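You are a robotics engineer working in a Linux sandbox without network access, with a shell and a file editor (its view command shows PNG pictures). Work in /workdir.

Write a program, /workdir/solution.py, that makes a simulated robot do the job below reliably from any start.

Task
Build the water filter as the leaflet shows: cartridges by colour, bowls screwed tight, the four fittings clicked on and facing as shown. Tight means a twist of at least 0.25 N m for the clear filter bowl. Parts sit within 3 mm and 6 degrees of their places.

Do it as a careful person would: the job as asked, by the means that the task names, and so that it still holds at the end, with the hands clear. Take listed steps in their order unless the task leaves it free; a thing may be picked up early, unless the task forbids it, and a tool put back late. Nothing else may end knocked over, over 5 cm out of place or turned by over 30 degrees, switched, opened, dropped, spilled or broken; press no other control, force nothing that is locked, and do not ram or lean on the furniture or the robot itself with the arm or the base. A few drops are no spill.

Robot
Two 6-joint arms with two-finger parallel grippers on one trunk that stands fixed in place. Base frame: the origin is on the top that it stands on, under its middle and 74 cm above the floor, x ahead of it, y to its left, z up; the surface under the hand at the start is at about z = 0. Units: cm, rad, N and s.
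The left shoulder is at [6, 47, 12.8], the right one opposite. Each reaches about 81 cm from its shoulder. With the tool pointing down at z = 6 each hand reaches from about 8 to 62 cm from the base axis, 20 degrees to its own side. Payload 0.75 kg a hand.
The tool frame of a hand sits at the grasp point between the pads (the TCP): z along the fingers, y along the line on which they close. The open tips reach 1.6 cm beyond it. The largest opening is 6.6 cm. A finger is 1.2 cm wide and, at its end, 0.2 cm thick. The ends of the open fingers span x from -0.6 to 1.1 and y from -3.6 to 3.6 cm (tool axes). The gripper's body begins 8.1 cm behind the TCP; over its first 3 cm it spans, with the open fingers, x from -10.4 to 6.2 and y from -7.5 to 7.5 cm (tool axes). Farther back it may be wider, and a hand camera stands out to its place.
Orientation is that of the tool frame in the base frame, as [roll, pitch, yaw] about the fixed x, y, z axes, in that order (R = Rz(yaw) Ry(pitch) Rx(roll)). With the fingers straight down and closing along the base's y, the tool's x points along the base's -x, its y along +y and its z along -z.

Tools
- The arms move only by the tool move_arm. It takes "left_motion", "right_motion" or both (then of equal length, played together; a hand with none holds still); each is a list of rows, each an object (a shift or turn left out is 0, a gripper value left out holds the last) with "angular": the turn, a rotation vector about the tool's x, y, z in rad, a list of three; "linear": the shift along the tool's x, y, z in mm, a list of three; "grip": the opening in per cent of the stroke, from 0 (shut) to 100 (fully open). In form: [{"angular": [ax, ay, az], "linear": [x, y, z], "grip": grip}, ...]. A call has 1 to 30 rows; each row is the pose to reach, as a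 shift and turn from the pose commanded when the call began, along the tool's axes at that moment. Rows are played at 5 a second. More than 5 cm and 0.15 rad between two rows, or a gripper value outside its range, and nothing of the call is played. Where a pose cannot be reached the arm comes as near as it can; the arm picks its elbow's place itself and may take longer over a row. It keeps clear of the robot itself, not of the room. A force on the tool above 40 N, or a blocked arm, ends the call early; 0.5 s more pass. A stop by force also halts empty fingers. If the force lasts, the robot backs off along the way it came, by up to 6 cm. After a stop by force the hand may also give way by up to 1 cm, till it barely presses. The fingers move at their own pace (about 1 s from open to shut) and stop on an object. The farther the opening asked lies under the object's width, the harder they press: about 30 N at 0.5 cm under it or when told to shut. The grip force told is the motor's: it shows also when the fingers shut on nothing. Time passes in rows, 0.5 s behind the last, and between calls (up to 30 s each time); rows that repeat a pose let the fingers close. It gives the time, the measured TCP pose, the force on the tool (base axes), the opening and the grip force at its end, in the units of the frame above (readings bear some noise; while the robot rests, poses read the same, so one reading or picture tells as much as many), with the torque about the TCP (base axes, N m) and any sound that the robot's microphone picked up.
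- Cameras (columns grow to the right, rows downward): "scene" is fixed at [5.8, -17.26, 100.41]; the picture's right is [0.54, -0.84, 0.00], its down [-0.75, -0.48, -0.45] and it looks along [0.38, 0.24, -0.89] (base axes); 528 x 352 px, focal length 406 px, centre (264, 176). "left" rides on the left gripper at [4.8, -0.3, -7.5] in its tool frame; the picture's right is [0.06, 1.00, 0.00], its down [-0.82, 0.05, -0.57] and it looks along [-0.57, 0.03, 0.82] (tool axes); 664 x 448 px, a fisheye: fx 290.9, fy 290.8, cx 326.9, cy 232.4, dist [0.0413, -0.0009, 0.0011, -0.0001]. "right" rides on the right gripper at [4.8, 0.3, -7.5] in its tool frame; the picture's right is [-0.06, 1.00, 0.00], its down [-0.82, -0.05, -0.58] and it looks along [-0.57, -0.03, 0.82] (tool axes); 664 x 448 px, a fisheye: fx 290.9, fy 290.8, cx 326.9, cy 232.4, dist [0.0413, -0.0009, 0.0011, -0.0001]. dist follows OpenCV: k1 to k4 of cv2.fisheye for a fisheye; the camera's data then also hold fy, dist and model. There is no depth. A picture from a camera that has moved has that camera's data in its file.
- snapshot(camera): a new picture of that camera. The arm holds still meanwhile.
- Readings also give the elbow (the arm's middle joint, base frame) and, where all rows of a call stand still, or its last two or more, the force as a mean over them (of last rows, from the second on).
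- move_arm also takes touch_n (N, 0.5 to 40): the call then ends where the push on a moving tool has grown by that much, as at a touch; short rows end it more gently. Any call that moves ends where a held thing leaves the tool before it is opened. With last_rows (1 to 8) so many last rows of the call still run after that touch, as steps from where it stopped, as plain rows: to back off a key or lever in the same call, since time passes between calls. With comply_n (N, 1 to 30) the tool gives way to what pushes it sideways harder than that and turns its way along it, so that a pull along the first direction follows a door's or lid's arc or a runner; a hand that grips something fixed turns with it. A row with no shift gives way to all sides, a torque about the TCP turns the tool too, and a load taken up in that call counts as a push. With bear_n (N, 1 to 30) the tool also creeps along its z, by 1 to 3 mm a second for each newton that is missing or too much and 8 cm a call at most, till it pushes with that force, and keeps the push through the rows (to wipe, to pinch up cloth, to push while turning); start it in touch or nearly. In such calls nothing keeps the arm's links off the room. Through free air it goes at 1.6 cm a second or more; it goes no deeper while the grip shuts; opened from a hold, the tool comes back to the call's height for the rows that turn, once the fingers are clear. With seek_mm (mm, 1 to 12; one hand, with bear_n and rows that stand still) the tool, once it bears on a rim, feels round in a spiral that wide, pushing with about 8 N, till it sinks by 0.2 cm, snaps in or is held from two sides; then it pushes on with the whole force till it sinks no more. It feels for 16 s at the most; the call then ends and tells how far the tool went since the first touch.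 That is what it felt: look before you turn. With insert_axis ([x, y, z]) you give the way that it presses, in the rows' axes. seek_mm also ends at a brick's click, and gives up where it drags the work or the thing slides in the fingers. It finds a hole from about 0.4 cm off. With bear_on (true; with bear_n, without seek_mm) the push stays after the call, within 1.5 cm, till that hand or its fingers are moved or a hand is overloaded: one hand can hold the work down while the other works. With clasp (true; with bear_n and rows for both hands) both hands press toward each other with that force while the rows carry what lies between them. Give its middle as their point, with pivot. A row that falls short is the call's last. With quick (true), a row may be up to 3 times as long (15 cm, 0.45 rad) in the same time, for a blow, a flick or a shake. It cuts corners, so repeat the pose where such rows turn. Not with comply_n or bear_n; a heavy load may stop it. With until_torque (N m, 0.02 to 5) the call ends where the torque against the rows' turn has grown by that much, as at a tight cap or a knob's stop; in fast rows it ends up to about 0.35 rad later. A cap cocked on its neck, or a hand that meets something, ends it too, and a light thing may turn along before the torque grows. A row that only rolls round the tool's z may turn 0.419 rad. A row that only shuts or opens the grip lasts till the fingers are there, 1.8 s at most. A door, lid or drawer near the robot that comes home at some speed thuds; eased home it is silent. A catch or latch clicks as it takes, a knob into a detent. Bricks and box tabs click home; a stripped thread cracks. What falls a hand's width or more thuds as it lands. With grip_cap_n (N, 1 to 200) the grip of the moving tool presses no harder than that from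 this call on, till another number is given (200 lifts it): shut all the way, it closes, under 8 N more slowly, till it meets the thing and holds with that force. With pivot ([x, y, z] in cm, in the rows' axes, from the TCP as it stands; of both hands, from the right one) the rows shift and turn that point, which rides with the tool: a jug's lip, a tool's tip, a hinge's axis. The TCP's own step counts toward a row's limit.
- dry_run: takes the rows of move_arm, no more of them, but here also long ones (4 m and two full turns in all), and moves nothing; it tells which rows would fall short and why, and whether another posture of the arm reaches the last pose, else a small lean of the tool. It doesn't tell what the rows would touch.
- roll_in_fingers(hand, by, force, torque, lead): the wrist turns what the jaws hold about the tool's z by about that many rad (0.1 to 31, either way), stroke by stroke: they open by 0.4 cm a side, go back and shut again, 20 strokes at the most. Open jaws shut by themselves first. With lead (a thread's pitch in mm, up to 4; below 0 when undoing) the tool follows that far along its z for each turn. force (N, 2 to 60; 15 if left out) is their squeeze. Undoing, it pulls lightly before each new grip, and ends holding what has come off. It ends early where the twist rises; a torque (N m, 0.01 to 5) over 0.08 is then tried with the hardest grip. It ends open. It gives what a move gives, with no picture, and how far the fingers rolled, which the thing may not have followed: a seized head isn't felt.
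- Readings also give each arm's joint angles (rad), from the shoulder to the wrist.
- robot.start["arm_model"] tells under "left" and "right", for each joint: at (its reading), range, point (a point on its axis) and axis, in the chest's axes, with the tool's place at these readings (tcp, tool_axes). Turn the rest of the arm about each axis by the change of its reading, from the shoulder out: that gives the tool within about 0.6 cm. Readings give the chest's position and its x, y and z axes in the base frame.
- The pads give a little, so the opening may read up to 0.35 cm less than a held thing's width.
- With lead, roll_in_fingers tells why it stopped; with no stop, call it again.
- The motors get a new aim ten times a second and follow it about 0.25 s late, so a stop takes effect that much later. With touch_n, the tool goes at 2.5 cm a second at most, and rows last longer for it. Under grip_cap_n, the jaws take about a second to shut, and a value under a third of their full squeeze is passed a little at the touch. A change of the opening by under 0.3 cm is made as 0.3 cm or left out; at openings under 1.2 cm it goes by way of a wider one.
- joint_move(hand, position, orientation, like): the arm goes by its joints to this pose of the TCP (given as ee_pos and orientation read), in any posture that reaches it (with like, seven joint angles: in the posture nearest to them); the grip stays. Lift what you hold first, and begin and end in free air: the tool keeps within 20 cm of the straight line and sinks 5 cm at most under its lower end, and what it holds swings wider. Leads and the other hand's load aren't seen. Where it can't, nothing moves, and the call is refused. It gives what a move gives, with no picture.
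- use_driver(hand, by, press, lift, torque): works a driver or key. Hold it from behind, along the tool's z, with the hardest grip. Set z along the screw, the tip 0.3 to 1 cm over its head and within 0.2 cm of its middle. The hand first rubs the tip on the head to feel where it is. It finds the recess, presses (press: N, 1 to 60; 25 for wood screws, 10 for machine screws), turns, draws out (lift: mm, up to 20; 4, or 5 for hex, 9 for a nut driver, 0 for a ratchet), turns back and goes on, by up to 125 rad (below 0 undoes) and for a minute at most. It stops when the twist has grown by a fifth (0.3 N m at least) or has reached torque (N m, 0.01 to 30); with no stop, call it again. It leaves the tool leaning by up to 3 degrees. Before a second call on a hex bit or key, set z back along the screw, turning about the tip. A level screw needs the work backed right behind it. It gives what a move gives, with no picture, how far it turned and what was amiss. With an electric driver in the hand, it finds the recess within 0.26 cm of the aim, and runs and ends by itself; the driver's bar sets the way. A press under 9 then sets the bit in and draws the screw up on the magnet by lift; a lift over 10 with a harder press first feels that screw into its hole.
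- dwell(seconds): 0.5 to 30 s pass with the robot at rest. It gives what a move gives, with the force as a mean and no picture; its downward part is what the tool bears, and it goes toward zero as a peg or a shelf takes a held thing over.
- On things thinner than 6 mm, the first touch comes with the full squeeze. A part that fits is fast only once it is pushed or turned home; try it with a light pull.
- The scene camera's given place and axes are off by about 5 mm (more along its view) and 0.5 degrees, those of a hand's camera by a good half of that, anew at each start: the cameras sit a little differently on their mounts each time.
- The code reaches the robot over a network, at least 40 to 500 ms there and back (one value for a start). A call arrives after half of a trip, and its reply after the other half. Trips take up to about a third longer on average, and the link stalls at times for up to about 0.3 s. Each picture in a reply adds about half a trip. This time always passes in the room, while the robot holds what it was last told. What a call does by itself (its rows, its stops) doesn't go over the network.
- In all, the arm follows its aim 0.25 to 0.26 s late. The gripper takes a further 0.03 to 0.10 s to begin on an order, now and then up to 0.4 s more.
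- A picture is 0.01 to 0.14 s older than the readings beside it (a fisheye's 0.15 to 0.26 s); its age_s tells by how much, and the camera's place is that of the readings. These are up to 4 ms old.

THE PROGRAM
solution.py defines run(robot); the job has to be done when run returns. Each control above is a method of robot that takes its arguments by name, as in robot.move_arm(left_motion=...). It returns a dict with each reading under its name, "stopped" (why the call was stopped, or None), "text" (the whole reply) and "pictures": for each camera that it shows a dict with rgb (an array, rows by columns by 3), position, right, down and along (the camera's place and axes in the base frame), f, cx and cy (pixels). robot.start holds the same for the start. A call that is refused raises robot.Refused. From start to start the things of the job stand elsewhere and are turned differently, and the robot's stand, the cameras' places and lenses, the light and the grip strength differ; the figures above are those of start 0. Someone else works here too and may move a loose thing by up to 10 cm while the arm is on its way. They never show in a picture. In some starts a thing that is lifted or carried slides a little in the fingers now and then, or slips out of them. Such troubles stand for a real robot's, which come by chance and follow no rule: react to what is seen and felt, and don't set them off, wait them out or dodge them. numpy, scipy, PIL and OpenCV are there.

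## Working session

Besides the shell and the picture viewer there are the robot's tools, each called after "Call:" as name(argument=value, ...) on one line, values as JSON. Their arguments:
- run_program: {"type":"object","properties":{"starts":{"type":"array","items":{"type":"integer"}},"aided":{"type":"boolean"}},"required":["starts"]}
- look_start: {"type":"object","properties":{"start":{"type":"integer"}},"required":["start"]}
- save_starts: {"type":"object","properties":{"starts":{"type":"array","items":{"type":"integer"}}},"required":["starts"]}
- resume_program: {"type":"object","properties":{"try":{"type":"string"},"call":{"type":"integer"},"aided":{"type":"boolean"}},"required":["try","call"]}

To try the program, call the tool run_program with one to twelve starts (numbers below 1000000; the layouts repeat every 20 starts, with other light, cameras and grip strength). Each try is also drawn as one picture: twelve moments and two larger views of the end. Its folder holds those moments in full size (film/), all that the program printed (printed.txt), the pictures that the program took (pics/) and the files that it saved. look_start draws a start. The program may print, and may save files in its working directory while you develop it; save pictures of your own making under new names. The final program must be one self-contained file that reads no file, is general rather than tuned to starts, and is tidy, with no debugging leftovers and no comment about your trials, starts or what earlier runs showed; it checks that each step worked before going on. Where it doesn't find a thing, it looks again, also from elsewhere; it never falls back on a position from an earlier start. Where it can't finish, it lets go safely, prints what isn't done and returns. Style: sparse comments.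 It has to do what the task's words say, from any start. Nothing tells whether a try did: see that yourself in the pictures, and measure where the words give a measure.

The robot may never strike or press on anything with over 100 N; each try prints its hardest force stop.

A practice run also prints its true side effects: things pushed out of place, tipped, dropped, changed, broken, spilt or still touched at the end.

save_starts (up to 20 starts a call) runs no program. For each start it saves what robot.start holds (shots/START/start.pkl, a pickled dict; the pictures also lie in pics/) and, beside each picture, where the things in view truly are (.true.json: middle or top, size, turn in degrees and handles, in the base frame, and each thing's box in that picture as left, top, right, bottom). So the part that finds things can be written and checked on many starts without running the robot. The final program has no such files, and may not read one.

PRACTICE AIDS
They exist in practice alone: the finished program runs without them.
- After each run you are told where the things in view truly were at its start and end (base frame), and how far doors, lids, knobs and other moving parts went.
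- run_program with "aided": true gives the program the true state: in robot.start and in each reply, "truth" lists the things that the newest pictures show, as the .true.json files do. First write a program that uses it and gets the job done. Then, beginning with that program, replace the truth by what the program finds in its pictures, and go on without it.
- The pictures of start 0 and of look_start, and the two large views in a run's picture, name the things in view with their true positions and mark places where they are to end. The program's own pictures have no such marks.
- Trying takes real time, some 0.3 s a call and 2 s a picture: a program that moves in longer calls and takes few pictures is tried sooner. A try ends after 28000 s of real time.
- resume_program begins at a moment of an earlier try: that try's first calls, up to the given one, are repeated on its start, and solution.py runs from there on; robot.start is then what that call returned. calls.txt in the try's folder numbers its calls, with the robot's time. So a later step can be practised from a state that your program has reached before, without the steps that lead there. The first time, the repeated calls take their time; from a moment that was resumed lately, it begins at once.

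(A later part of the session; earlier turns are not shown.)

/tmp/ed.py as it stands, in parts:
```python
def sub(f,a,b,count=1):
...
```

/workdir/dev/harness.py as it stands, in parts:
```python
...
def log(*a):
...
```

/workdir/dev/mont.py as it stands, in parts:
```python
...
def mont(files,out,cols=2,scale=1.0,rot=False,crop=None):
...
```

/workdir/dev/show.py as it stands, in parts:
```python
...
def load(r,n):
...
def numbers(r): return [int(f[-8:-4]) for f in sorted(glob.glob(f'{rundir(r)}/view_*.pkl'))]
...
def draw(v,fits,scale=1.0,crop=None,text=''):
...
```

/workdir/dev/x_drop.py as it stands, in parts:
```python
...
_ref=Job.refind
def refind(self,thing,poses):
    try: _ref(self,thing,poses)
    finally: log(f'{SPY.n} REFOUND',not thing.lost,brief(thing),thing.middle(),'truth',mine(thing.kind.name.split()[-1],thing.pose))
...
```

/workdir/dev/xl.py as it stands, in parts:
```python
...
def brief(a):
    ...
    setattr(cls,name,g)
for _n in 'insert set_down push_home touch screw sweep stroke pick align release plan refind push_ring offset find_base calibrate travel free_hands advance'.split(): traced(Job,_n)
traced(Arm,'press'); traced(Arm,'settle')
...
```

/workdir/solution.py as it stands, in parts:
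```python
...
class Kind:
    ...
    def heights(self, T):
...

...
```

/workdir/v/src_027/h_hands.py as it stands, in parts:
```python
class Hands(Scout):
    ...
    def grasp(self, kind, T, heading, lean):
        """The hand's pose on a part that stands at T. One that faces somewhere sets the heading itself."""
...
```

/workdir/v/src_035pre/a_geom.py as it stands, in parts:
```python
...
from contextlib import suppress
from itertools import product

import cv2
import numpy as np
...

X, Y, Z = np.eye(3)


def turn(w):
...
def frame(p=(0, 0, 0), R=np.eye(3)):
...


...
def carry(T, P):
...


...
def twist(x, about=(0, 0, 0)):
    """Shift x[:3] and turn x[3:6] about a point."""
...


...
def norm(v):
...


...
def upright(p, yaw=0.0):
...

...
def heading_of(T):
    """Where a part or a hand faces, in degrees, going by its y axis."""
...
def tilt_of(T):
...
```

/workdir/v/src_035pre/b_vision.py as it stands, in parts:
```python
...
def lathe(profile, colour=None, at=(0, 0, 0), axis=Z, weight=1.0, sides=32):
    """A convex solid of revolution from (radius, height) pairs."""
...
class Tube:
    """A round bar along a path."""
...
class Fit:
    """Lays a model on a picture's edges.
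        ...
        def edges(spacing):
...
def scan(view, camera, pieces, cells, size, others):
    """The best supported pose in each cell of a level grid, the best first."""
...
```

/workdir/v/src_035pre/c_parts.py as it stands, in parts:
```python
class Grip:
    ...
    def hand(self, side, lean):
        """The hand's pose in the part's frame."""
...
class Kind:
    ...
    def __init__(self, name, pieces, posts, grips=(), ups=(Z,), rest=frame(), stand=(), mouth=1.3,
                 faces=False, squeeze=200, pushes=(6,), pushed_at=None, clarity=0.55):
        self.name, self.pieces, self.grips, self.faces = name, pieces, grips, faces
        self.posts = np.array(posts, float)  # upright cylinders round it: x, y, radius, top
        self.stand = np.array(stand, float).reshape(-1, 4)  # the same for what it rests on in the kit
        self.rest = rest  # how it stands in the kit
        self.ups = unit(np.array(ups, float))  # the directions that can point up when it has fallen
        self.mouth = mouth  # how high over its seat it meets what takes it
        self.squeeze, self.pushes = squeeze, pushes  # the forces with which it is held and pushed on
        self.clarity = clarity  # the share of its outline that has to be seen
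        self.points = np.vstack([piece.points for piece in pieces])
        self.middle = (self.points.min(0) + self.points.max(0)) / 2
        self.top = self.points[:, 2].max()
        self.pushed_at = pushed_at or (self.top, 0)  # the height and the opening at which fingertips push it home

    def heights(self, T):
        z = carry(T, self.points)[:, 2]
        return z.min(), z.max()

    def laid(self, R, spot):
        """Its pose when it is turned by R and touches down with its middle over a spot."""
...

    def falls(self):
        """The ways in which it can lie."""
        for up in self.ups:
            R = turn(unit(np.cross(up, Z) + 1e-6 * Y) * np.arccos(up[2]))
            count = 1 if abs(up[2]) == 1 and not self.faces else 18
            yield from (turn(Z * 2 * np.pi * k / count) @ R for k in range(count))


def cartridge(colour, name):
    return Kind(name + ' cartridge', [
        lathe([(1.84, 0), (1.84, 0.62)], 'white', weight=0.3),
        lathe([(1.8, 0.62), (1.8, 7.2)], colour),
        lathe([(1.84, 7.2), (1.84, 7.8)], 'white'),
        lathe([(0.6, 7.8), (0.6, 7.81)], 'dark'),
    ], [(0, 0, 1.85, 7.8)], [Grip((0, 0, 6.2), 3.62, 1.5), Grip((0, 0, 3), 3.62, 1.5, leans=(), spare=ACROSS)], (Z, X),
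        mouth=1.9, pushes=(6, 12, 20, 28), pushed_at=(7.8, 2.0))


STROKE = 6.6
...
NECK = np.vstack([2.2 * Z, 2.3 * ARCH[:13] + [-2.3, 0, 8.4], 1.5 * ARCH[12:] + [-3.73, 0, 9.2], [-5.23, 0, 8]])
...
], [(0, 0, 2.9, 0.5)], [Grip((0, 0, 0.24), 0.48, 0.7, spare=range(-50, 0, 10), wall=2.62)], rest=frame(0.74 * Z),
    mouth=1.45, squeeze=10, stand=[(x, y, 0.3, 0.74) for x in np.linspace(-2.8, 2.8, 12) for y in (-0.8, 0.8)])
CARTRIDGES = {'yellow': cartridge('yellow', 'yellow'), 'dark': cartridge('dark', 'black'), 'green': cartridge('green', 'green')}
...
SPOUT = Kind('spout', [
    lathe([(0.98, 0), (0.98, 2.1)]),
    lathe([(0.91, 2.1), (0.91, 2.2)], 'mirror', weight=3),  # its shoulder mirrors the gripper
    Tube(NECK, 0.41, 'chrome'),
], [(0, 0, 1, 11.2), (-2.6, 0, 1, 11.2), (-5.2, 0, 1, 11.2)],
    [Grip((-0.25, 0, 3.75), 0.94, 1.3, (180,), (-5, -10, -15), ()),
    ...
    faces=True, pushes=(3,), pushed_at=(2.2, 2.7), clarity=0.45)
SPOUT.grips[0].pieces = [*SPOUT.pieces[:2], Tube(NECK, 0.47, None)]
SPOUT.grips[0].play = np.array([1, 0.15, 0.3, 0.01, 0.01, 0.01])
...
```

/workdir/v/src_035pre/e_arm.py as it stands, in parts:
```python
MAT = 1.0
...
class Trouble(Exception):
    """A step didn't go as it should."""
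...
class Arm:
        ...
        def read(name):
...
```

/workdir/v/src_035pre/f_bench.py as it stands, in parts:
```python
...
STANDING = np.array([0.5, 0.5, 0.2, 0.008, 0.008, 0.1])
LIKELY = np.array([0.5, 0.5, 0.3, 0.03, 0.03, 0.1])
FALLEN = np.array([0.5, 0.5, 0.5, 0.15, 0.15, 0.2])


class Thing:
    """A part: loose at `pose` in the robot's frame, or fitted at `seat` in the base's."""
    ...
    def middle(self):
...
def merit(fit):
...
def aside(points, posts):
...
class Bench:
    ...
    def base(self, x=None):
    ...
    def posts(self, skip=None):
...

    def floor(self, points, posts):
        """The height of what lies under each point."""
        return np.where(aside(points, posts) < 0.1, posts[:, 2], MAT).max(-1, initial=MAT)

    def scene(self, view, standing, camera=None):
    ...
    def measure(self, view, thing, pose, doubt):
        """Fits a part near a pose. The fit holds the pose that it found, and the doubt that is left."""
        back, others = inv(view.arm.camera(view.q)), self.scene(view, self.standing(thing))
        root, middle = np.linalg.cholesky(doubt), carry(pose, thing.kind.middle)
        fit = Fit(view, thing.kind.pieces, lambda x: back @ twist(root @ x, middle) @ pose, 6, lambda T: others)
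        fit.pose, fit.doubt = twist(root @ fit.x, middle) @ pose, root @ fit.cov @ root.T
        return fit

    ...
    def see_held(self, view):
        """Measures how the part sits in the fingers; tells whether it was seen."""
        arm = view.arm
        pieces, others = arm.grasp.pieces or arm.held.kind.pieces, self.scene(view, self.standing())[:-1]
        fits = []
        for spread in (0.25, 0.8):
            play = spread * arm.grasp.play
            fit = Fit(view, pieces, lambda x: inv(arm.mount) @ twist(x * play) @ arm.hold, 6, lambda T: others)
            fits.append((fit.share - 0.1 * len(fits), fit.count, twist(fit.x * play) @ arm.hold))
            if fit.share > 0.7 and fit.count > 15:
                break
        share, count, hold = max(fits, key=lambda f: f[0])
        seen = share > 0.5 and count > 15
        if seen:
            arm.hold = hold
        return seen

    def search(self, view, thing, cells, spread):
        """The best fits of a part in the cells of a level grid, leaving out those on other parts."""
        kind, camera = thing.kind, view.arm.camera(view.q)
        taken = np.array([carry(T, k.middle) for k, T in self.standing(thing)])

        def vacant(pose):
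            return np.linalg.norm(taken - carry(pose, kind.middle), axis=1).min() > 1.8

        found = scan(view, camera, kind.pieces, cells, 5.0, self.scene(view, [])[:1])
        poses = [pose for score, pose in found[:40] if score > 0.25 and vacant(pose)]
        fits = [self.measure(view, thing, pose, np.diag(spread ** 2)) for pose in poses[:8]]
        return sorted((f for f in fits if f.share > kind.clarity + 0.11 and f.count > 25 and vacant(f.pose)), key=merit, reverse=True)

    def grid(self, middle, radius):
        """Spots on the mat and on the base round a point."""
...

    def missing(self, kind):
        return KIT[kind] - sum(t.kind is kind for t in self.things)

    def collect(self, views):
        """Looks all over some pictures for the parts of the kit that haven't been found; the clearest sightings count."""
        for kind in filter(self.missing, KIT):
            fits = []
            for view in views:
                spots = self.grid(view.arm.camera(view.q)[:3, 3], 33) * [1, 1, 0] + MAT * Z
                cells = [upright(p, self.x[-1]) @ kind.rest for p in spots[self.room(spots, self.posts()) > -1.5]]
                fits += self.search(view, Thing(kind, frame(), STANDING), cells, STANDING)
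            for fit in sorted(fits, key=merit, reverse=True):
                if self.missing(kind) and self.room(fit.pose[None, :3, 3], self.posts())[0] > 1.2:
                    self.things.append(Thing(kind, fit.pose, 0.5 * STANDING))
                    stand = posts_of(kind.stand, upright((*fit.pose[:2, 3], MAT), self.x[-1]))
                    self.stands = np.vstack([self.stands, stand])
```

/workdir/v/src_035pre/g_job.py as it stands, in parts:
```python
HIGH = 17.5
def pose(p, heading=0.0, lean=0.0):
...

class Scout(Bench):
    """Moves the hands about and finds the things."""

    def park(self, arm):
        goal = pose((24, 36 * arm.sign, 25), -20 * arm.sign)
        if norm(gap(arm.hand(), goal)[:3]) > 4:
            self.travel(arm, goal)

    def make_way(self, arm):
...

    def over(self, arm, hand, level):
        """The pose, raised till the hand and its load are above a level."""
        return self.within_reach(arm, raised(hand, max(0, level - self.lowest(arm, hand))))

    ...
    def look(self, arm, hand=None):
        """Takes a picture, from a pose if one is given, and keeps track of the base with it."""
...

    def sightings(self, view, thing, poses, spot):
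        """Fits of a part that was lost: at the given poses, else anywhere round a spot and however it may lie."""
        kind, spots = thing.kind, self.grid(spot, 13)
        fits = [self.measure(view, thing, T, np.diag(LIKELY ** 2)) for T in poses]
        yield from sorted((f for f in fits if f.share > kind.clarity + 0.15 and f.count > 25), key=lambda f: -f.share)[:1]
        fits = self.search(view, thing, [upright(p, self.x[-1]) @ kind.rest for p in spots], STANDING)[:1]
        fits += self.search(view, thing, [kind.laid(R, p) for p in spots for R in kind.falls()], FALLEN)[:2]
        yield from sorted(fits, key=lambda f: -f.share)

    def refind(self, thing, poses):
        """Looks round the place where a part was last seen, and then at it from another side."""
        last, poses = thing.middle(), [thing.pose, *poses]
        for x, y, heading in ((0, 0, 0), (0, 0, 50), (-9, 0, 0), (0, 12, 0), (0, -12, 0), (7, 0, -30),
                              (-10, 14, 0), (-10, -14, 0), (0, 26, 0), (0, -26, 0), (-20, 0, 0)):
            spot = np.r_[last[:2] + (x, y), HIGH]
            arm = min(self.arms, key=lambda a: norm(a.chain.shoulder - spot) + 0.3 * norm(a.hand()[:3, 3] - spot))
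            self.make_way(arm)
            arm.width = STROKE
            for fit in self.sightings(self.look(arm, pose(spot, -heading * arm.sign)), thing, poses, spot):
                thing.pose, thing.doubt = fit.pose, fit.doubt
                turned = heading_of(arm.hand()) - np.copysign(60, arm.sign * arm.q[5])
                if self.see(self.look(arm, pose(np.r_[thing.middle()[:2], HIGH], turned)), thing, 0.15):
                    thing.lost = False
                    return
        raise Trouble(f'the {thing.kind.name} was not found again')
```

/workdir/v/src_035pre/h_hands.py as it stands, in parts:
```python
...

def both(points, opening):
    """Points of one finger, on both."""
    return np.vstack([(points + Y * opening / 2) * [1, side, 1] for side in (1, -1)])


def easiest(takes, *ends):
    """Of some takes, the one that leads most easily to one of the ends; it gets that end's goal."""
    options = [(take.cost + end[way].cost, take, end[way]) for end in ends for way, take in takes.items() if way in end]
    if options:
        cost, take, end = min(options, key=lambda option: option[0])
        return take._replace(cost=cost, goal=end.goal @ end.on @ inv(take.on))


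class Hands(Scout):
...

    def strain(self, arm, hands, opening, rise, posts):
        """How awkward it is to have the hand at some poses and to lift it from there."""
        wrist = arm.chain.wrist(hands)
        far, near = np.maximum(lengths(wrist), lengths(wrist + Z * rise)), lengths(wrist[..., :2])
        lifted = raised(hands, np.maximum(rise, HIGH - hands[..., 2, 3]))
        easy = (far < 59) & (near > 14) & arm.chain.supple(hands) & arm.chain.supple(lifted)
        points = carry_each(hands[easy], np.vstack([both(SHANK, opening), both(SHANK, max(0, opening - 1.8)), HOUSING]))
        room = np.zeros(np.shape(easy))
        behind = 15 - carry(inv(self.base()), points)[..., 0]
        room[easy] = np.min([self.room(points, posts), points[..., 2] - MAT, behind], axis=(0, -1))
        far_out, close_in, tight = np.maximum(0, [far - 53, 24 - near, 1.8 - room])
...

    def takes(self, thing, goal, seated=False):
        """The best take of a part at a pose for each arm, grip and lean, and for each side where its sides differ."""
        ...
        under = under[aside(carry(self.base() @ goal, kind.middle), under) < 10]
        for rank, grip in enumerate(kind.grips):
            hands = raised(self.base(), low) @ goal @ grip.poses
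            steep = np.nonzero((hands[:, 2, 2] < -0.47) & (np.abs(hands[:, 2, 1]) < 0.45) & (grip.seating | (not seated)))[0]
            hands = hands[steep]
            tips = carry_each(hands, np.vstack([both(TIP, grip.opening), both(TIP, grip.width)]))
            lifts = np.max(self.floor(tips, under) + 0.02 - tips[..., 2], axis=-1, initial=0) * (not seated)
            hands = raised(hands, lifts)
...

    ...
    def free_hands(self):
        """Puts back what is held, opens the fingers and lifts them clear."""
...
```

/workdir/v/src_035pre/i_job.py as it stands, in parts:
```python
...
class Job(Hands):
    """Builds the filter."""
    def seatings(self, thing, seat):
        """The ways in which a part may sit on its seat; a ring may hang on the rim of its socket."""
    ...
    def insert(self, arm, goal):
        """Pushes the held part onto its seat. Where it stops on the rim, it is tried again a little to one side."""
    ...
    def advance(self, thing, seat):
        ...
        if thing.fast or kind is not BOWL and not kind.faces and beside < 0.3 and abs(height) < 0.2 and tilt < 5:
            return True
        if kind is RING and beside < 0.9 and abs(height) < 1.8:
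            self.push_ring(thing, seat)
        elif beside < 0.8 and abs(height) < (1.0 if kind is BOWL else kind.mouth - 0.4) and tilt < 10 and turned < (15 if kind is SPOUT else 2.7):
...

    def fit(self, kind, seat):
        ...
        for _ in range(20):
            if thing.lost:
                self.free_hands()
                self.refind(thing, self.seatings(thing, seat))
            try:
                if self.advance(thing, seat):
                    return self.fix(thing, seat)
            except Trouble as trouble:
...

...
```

```bash
cd /workdir && cat > /tmp/e1.py <<'EOF'
exec(open('/tmp/ed.py').read())
sub('src/c_parts.py',"""        self.pushed_at = pushed_at or (self.top, 0)  # the height and the opening at which fingertips push it home
""","""        self.pushed_at = pushed_at or (self.top, 0)  # the height and the opening at which fingertips push it home
        self.sidelong = pieces  # how it shows when it doesn't stand under the hand

    def looks(self, T):
        return self.pieces if T[2, 2] > 0.5 else self.sidelong
""")
sub('src/c_parts.py',"""SPOUT.grips[0].pieces =""","""SPOUT.sidelong = [lathe([(0.98, 0), (0.98, 2.1)], 'chrome'), Tube(NECK, 0.36, 'chrome')]
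SPOUT.grips[0].pieces =""")
f='src/f_bench.py'
sub(f,"FALLEN = np.array([0.5, 0.5, 0.5, 0.15, 0.15, 0.2])\n","FALLEN = np.array([0.5, 0.5, 0.5, 0.15, 0.15, 0.2])\nUNSTEADY = np.array([0.12, 0.12, 0.08, 0.004, 0.004, 0.004])\n")
sub(f,"fit = Fit(view, thing.kind.pieces, lambda x: back","fit = Fit(view, thing.kind.looks(pose), lambda x: back")
sub(f,"arm.grasp.pieces or arm.held.kind.pieces, self.scene","arm.grasp.pieces or arm.held.kind.sidelong, self.scene")
sub(f,"def search(self, view, thing, cells, spread):","def search(self, view, thing, cells, spread, most=8):")
sub(f,"found = scan(view, camera, kind.pieces, cells,","found = scan(view, camera, kind.looks(cells[0]), cells,")
sub(f,"found[:40] if","found[:5 * most] if")
sub(f,"for pose in poses[:8]]","for pose in poses[:most]]")
sub(f,"(f for f in fits if f.share > kind.clarity + 0.11 and f.count > 25 and vacant(f.pose))","(f for f in fits if f.share > kind.clarity - 0.05 and f.count > 20 and vacant(f.pose))")
sub(f,"""                fits += self.search(view, Thing(kind, frame(), STANDING), cells, STANDING)
""","""                fits += [f for f in self.search(view, Thing(kind, frame(), STANDING), cells, STANDING)
                         if f.share > kind.clarity + 0.11 and f.count > 25]
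""")
sub(f,"""    def missing(self, kind):""",'''    def sightings(self, view, thing, poses, spot):
        """Fits of a lost part at some poses, and standing or lying round a spot, each with its odds."""
        kind, spots = thing.kind, self.grid(spot, 13)
        fits = [self.measure(view, thing, T, np.diag(LIKELY ** 2)) for T in poses]
        likely = sorted((f for f in fits if f.share > kind.clarity and f.count > 20), key=merit)[-1:]
        likely += self.search(view, thing, [upright(p, self.x[-1]) @ kind.rest for p in spots], STANDING)[:1]
        cells = [kind.laid(R, p) for p in spots for R in kind.falls()]
        fallen = self.search(view, thing, cells, FALLEN * (0.55 if kind is SPOUT else 1), 16)[:2]
        return [(fit, 1.08) for fit in likely] + [(fit, 1.04) for fit in fallen]

    def identify(self, views, thing, sightings):
        """Settles with two pictures which sighting is right, or if the part leans on something; gives its last fit."""
        kind = thing.kind

        def confirmed(fit, odds):
            fits = [fit]
            for view in 2 * (views[::-1] if fit.edges.view is views[0] else views):
                fits.append(self.measure(view, thing, fits[-1].pose, 1.7 * fits[-1].doubt + np.diag(UNSTEADY ** 2)))
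            return odds * sum(map(merit, fits[-2:])), min(f.share for f in fits[-2:]), fits[-1]

        options = [confirmed(*sighting) for sighting in sightings]
        if kind is not SPOUT:
            spot = self.grid(carry(max(options, key=first)[2].pose, kind.middle), 1)[0]
            cells = [kind.laid(R, spot) for R in Rotation.random(1000 if kind.faces else 150, random_state=0).as_matrix()]
            options += [confirmed(fit, 1) for view in views for fit in self.search(view, thing, cells, 1.3 * FALLEN, 20)[:3]]
        _, share, fit = max(options, key=first)
        return fit if share > kind.clarity + 0.1 else None

    def missing(self, kind):''')
sub('src/a_geom.py',"from itertools import product\n","from itertools import product\nfrom operator import itemgetter\n")
sub('src/a_geom.py',"X, Y, Z = np.eye(3)\n","X, Y, Z = np.eye(3)\nfirst = itemgetter(0)\n")
EOF
python3 /tmp/e1.py; grep -n "first" src/*.py | grep -v "key=first" ; grep -n "lambda [a-z]*: -\?[a-z]*\[0\]" src/*.py
```

```text
src/a_geom.py:12:first = itemgetter(0)
src/b_vision.py:168:def first_hit(scene, rays):
src/b_vision.py:169:    """For rays of the camera: the depth and colour of the first piece of the scene they meet."""
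src/b_vision.py:193:        _, colour_in = first_hit(scene, unit(unit(Pc) - 2 * Nc / view.f[0]))
src/b_vision.py:194:        depth_on, _ = first_hit(scene, unit(unit(Pc) + 0.3 * Nc / view.f[0]))
src/b_vision.py:195:        depth_out, colour_out = first_hit(scene, unit(unit(Pc) + 3 * Nc / view.f[0]))
src/b_vision.py:328:    """The best supported pose in each cell of a level grid, the best first."""
src/e_arm.py:102:        for first in range(0, len(poses) - 1, 30):
src/e_arm.py:103:            steps = [inv(poses[first]) @ T for T in poses[first + 1:first + 31]]
src/f_bench.py:54:        first = len(ARM_SPREAD) * (side == 'right')
src/f_bench.py:55:        return slice(first, first + len(ARM_SPREAD))
src/h_hands.py:69:        """The first take on the easiest way to a seat. That way may lead over rests; its last carry counts threefold."""
src/i_job.py:129:                    first, last = run[-1], run[-27:][0]
src/i_job.py:130:                    options.append((first - last - 1.5 * lean - abs(first + last) / 20, arm, lean, first, last))
src/i_job.py:145:        arm, lean, first, last = self.sweep(thing, seat)
src/i_job.py:152:        self.travel(arm, self.within_reach(arm, around(first, 4.7)))
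src/i_job.py:154:        arm.settle(self.within_reach(arm, around(first, 4.7)), 0.15, tries=2)
src/i_job.py:155:        arm.move(around(first), step=0.8)
src/i_job.py:157:        for _ in range(int(1500 / (first - last)) + 3):
src/i_job.py:166:                resists = self.stroke(arm, seat, first - last - 10, 5)
src/i_job.py:174:            arm.follow([around(h) for h in np.linspace(now, first, int(abs(first - now) / 7) + 2)])
src/b_vision.py:295:        self.share, self.count, self.x, self.cov, self.edges, self.good = max(results, key=lambda r: r[0] * r[1])
src/b_vision.py:341:    return sorted(found, key=lambda f: -f[0])
src/f_bench.py:152:        share, count, hold = max(fits, key=lambda f: f[0])
src/h_hands.py:14:        cost, take, end = min(options, key=lambda option: option[0])
src/i_job.py:71:        cost, arm, tip, on = min(options, key=lambda option: option[0])
src/i_job.py:133:        return max(options, key=lambda option: option[0])[1:]
```

```bash
cd /workdir && sed -i 's/^first = itemgetter(0)/SCORE = itemgetter(0)/' src/a_geom.py && sed -i 's/key=first/key=SCORE/g; s/key=lambda option: option\[0\]/key=SCORE/; s/key=lambda f: f\[0\]/key=SCORE/' src/*.py && sed -i 's/sorted(found, key=lambda f: -f\[0\])/sorted(found, key=SCORE, reverse=True)/' src/b_vision.py && cat > /tmp/e2.py <<'EOF'
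exec(open('/tmp/ed.py').read())
h=open('src/h_hands.py').read()
i=h.index('    def strain('); j=h.index('    def takes(')
strain=h[i:j]
i2=h.index('def both('); j2=h.index('def easiest(')
both=h[i2:j2]
open('src/h_hands.py','w').write(h.replace(strain,'').replace(both,''))
f='src/g_job.py'
sub(f,'class Scout(Bench):',both+'class Scout(Bench):')
sub(f,'    def over(self',strain+'    def over(self')
s=open(f).read(); i=s.index('    def sightings(')
open(f,'w').write(s[:i]+'''    def inspect(self, spot, earlier=None):
        """Takes a picture of a spot from an easy pose; after an earlier picture, from another side."""
        ways = np.array(list(product(range(-120, 121, 20), (0, 4, 8), (0, 20))))
        hands = np.array([upright((*spot[:2], HIGH), np.radians(side)) @ pose((-back, 0, 0), 0, lean) for side, back, lean in ways])
        costs = np.abs(ways) @ [1 / 30, 1 / 2, 1 / 10]
        if earlier:
            costs += np.maximum(0, 60 - np.abs(ways[:, 0] - heading_of(earlier.arm.hand(earlier.q))))
        costs = np.array([costs + self.strain(arm, hands, STROKE, 0, self.posts()) + norm(arm.hand()[:2, 3] - spot[:2]) / 10
                          for arm in self.arms])
        if costs.min() == np.inf:
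            raise Trouble(f'no hand can look at {spot.round()}')
        side, k = np.unravel_index(costs.argmin(), costs.shape)
        arm = self.arms[side]
        self.make_way(arm)
        arm.width = STROKE
        return self.look(arm, hands[k])

    def refind(self, thing, poses):
        """Looks for a part where it was last seen, and then farther and farther off."""
        last, view = thing.middle(), None
        spots = sorted((np.array([x, y, MAT]) for x in (18, 29, 40) for y in range(-36, 37, 12)), key=lambda p: norm(p - last))
        for k, spot in enumerate([last, last, *spots[1:]]):
            with suppress(Trouble):
                view = self.inspect(spot, view if k == 1 else None)
                sightings = self.sightings(view, thing, [thing.pose, *poses], spot)
                if sightings:
                    best = max(sightings, key=lambda s: s[1] * merit(s[0]))[0]
                    fit = self.identify([view, self.inspect(carry(best.pose, thing.kind.middle), view)], thing, sightings)
                    if fit:
                        thing.pose, thing.doubt, thing.lost = thing.kind.righted(fit.pose, thing.pose), fit.doubt, False
                        return
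        raise Trouble(f'the {thing.kind.name} was not found again')
''')
sub('src/c_parts.py','''    def falls(self):''','''    def righted(self, T, before):
        """Of a part that is alike at both ends: the pose with its top up, or else with its foot nearer to where it was."""
        poses = [T] + [T @ twist(np.r_[0, 0, 0, np.pi, 0, 0], self.middle)] * self.reversible
        return min(poses, key=lambda T: norm((T - before)[:2, 3]) - 5 * T[2, 2])

    def falls(self):''')
sub('src/c_parts.py','faces=False, squeeze=200,','faces=False, reversible=False, squeeze=200,')
sub('src/c_parts.py','self.name, self.pieces, self.grips, self.faces = name, pieces, grips, faces','self.name, self.pieces, self.grips, self.faces, self.reversible = name, pieces, grips, faces, reversible')
sub('src/c_parts.py','mouth=1.9, pushes','mouth=1.9, reversible=True, pushes')
sub('src/c_parts.py','mouth=1.45, squeeze=10,','mouth=1.45, reversible=True, squeeze=10,')
EOF
python3 /tmp/e2.py; cat > dev/fallen.py <<'EOF'
"""fallen.py [case idx]: offline check of sightings/identify on saved view pairs"""
import sys; sys.path.insert(0,'/workdir/dev')
from show import *
from multiprocessing import Pool
exec(open('/workdir/dev/xl.py').read().split('def traced')[0])
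CASES=[('030_start0',259),('030_start0',267),('030_start1',114),('030_start4',60),('030_start4',98),('030_start4',134),('030_start6',64),('030_start7',63),('030_start8',64),('030_start9',73),('030_start9',81),
       ('030_start8',130),('030_start8',140),('030_start8',153),('031_start11',788),('031_start11',800),('031_start11',819),('030_start2',95),('030_start3',97),('030_start5',51),('030_start0',64)]
def case(c):
    r,n=c; N=[m for m in numbers(r) if m<=n]; job,B=load(r,N[-1]); _,A=load(r,N[-2]); A.arm=getattr(job,A.arm.side)
    thing=next(t for t in job.things if t.lost); T=B.truth; T=T['things'] if isinstance(T,dict) else T
    tr=min(((t['centre'],t.get('yaw'),t.get('tilt')) for t in T if thing.kind.name.split()[-1] in t['name']),key=lambda t:norm(t[0]-thing.middle()),default=None)
    return job,thing,A,B,tr
def show(f,kind): return f'{f.share:.2f}/{f.count:.0f} {carry(f.pose,kind.middle)} t{tilt_of(f.pose):.0f} h{heading_of(f.pose):.0f}'
def work(c):
    job,thing,A,B,tr=case(c); kind=thing.kind; out=[f'{c} {kind.name} truth {tr}']; t0=time.time()
    S=job.sightings(A,thing,[],A.arm.hand(A.q)[:3,3]); t1=time.time()
    out+=[f'      {o} '+show(f,kind) for f,o in S]
    fit=S and job.identify([A,B],thing,S); ims=[np.zeros((222,222,3),np.uint8)]
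    if fit:
        out.append('   => '+show(fit,kind)); v=fit.edges.view; u=v.size-fit.edges.uv.mean(0); w=110 if kind is SPOUT else 80; x,y=np.clip(u-w,0,v.size-2*w).astype(int)
        ims=[draw(v,[fit],112/w,(x,y,x+2*w,y+2*w),f'{c[0][2:]} {c[1]}')[:222,:222]]
    return '\n'.join(out)+f'   {t1-t0:.0f}s {time.time()-t1:.0f}s',ims
if __name__=='__main__':
    cs=[CASES[int(k)] if k.isdigit() else (k.split(':')[0],int(k.split(':')[1])) for k in sys.argv[1:]] or CASES
    R=Pool(2).map(work,cs,1)
    for r in R: print(r[0])
    mont([im for r in R for im in r[1]],'/workdir/v/a.png',cols=7)
EOF
time python3 dev/fallen.py
```

```text
('030_start0', 259) seal ring truth ([33.0, 12.5, 2.6], -117.0, 30)
      1.08 0.66/73 [32.68 12.17  2.04] t0 h1
      1.04 0.99/114 [32.55 12.19  2.33] t18 h160
      1.04 0.99/112 [32.55 12.18  2.36] t18 h2
   => 1.00/133 [32.4  12.38  2.65] t30 h-41   3s 9s
('030_start0', 267) seal ring truth ([33.0, 12.5, 2.6], -117.0, 30)
      1.08 0.55/61 [32.69 12.14  2.03] t0 h1
      1.04 0.60/64 [32.65 12.16  2.02] t20 h-76
      1.04 0.58/62 [32.67 12.17  1.97] t19 h84
   => 1.00/132 [32.43 12.39  2.65] t150 h125   4s 8s
('030_start1', 114) black cartridge truth ([37.6, 15.9, 2.9], 160.0, 90)
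      1.04 1.00/107 [37.88 16.05  2.92] t88 h-109
      1.04 0.99/108 [37.88 16.01  2.88] t90 h-109
   => 0.99/108 [37.88 16.01  2.88] t89 h-109   5s 9s
('030_start4', 60) bowl truth ([37.5, -23.5, 3.8], -25.0, 92)
      1.04 0.90/128 [ 37.01 -24.02   3.71] t91 h48
      1.04 0.59/65 [ 37.09 -23.83   3.91] t92 h-134
   => 0.92/129 [ 37.01 -24.02   3.68] t91 h48   8s 10s
('030_start4', 98) bowl truth ([33.3, -24.5, 3.8], 101.0, 92)
      1.04 0.83/111 [ 32.95 -25.01   3.46] t94 h17
      1.04 0.81/110 [ 33.01 -25.01   3.42] t96 h18
   => 0.91/122 [ 32.84 -24.91   3.55] t92 h19   9s 12s
('030_start4', 134) bowl truth ([33.0, -23.6, 3.8], -59.0, 92)
      1.04 0.86/114 [ 32.53 -23.97   3.53] t91 h18
      1.04 0.78/105 [ 32.55 -23.97   3.49] t92 h18
   => 0.90/120 [ 32.54 -23.95   3.57] t92 h-170   9s 11s
('030_start6', 64) gauge truth ([30.7, -0.6, 2.0], -108.0, 94)
      1.04 0.79/59 [31.29 -0.38  2.1 ] t90 h-19
      1.04 0.76/35 [33.58  3.47  2.6 ] t79 h-120
   => 0.84/61 [31.27 -0.37  2.15] t91 h-18   7s 14s
('030_start7', 63) gauge truth ([25.4, 0.0, 2.6], -52.0, 75)
      1.08 0.54/33 [34.8  -3.02  6.32] t0 h1
      1.04 0.95/72 [25.72  0.17  2.47] t76 h40
      1.04 0.66/38 [25.86  0.06  2.41] t79 h176
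   => 0.94/72 [25.72  0.18  2.46] t76 h40   7s 14s
('030_start8', 64) lever truth ([22.2, -14.5, 2.8], -88.0, 11)
      1.08 0.92/46 [ 22.21 -15.11   2.56] t0 h2
      1.04 0.96/50 [ 22.24 -15.     2.76] t9 h1
      1.04 0.96/49 [ 22.25 -14.99   2.72] t10 h1
   => 0.94/50 [ 22.24 -14.98   2.82] t11 h2   5s 11s
('030_start9', 73) lever truth ([20.8, -6.8, 2.0], -92.0, 39)
      1.08 0.57/30 [20.21 -6.76  2.49] t0 h7
      1.04 0.61/33 [20.29 -6.69  2.49] t4 h9
      1.04 0.62/31 [20.25 -6.65  2.32] t6 h9
   => 0.93/56 [20.58 -6.79  1.78] t40 h-2   6s 9s
('030_start9', 81) lever truth ([20.8, -6.8, 2.0], -92.0, 39)
      1.08 0.52/26 [20.54 -6.78  2.5 ] t0 h-3
      1.04 0.90/47 [20.31 -6.76  2.59] t171 h-175
      1.04 0.90/46 [20.31 -6.77  2.59] t170 h-175
   => 0.95/54 [20.57 -6.82  1.82] t39 h-2   5s 10s
('030_start8', 130) spout truth None
      1.08 0.51/39 [ 21.68 -25.12   6.36] t6 h8
      1.04 0.44/34 [ 28.97 -12.06   4.91] t88 h180
      1.04 0.42/30 [ 28.32 -11.58   5.05] t84 h-148   5s 1s
('030_start8', 140) spout truth None
      1.04 0.52/79 [ 20.01 -24.44   2.19] t85 h62
      1.04 0.44/67 [ 20.04 -24.63   2.39] t88 h73
   => 0.57/85 [ 20.09 -24.29   2.02] t84 h94   5s 1s
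('030_start8', 153) spout truth None
      1.04 0.59/87 [ 19.96 -24.2    2.05] t85 h89
      1.04 0.43/64 [ 19.87 -24.43   2.33] t91 h173
   => 0.58/83 [ 20.03 -24.04   1.39] t88 h89   6s 1s
('031_start11', 788) spout truth None
      1.08 0.46/43 [ 27.21 -27.46   6.41] t6 h22
      1.04 0.60/93 [ 26.61 -26.25   1.77] t89 h-122
      1.04 0.56/87 [ 26.67 -26.16   2.13] t83 h-78
   => 0.64/99 [ 26.61 -26.25   1.63] t88 h-74   5s 1s
('031_start11', 800) spout truth None
      1.08 0.45/43 [ 27.25 -26.22   6.41] t6 h15
      1.04 0.74/110 [ 26.62 -26.33   2.04] t88 h-141
      1.04 0.66/98 [ 26.61 -26.3    2.  ] t88 h-140
   => 0.62/92 [ 26.6  -26.31   1.58] t90 h-177   6s 1s
('031_start11', 819) spout truth None
      1.04 0.66/100 [ 26.61 -25.88   2.04] t88 h-135
      1.04 0.65/99 [ 26.6  -25.86   2.  ] t88 h-133
   => 0.62/94 [ 26.59 -25.87   1.58] t90 h-159   5s 1s
('030_start2', 95) end plug truth ([34.7, 17.8, 2.3], -87.0, 0)
      1.08 1.00/39 [34.69 17.68  2.35] t0 h2
      1.04 1.00/39 [34.68 17.68  2.36] t1 h-0
      1.04 1.00/39 [34.68 17.68  2.38] t1 h20
   => 1.00/39 [34.67 17.68  2.43] t0 h2   3s 4s
('030_start3', 97) end plug truth ([33.1, 10.0, 4.8], -96.0, 0)
      1.08 1.00/43 [33.54  9.73  4.88] t0 h-0
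      1.04 1.00/43 [33.55  9.73  4.86] t1 h-0
      1.04 1.00/43 [33.55  9.73  4.87] t1 h20
   => 1.00/43 [33.54  9.73  4.91] t0 h-0   3s 4s
('030_start5', 51) bowl truth ([33.5, -25.3, 5.8], -89.0, 0)
      1.08 0.86/60 [ 33.22 -25.67   5.75] t0 h1
      1.04 0.94/63 [ 33.27 -25.6    5.78] t1 h-81
      1.04 0.93/65 [ 33.26 -25.58   5.79] t2 h-141
   => 0.84/59 [ 33.2  -25.64   5.85] t0 h-0   7s 9s
('030_start0', 64) seal ring truth ([26.7, 16.0, 2.0], -92.0, 0)
      1.08 0.98/133 [26.12 15.92  2.05] t0 h1
      1.04 0.99/134 [26.11 15.93  2.01] t2 h-140
      1.04 0.99/134 [26.12 15.93  2.01] t2 h60
   => 0.99/134 [26.11 15.92  2.06] t0 h1   2s 8s
real	2m16.509s
user	4m28.092s
sys	0m0.449s
```

View /workdir/v/a.png

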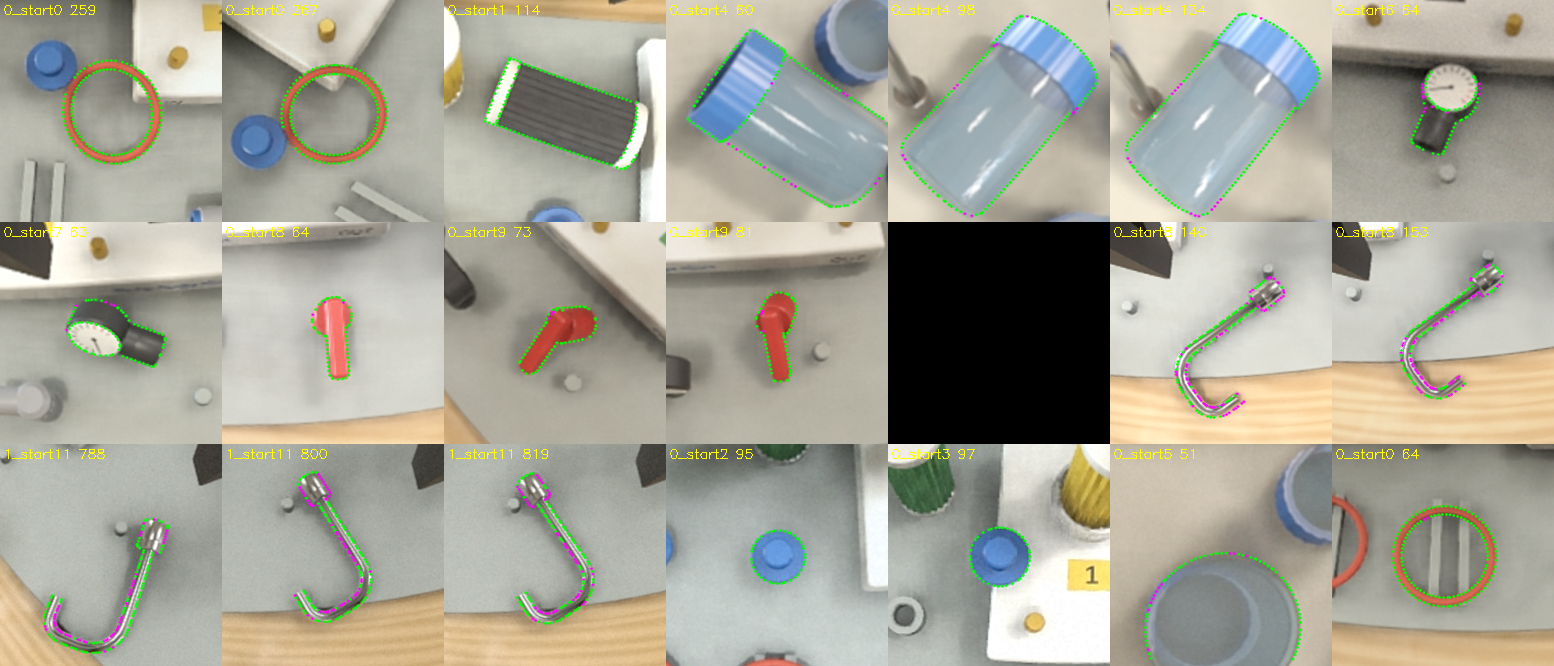

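```bash
cd /workdir && cat > /tmp/e3.py <<'EOF'
exec(open('/tmp/ed.py').read())
sub('src/f_bench.py','''    def floor(self, points, posts):
        """The height of what lies under each point."""
        return np.where(aside(points, posts) < 0.1, posts[:, 2], MAT).max(-1, initial=MAT)
''','''    def floor(self, points, posts, ground):
        """The height of what lies under each point."""
        return np.where(aside(points, posts) < 0.1, posts[:, 2], ground).max(-1, initial=ground)
''')
f='src/h_hands.py'
sub(f,"""        for rank, grip in enumerate(kind.grips):
""","""        ground = np.clip(kind.heights(self.base() @ goal)[0], 0, MAT)
        for rank, grip in enumerate(kind.grips):
""")
sub(f,"self.floor(tips, under)","self.floor(tips, under, ground)")
f='src/g_job.py'
sub(f,'''and then farther and farther off."""''','''and then farther and farther off; tells whether it was found."""''')
sub(f,"""                        return
        raise Trouble(f'the {thing.kind.name} was not found again')
""","""                        return True
        return False
""")
f='src/i_job.py'
sub(f,"""            if thing.lost:
                self.free_hands()
                self.refind(thing, self.seatings(thing, seat))
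            try:
""","""            try:
                if thing.lost:
                    self.free_hands()
                    if not self.refind(thing, self.seatings(thing, seat)):
                        break
""")
sub('dev/x_drop.py',"try: _ref(self,thing,poses)","try: return _ref(self,thing,poses)")
sub('dev/xl.py',"refind push_ring","refind inspect push_ring")
open('dev/xl.py','a').write('''_ident=Job.identify
def identify(self,views,thing,S):
    log('   sightings',[(o,round(f.share,2),int(f.count),brief(f.pose)) for f,o in S]); r=_ident(self,views,thing,S); log('   IDENT',r and (round(r.share,2),int(r.count),brief(r.pose))); return r
Job.identify=identify
''')
EOF
python3 /tmp/e3.py; cat > /tmp/plan.py <<'EOF'
PLAN={0:[(0,('drop',0,5)),(1,('drop',0.5,7))],
1:[(3,('drop',0,4)),(4,('drop',0.4,8))],
2:[(5,None),(8,('drop',0.3,10))],
3:[(11,('drop',0,5)),(10,('drop',0.2,9))],
4:[(12,('drop',0,5)),(13,('drop',0,5))],
5:[(12,('drop',0.4,6)),(14,('drop',0,5))],
6:[(11,None),(15,('drop',0,3))],
7:[(11,None),(15,('drop',0,5))],
8:[(13,('drop',0.4,6)),(14,('drop',0.4,7))],
9:[(0,None),(1,None),(2,None)],
13:[(0,None),(1,None),(2,('drop',0,4))],
11:[(11,('drop',0,3)),(15,None)]}
EOF
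python3 dev/build.py dev/harness.py dev/xl.py dev/full.py dev/which.py dev/x_drop.py /tmp/plan.py && python3 -m pyflakes solution.py 2>&1 | head; python3 dev/kin.py 0,12 4 | tail
```

```text
python3.13: No module named pyflakes
seal ring picks {1: 4} 0s
   4 ok 
gauge picks {2: 3, 3: 1} 7s
   4 ok 
```

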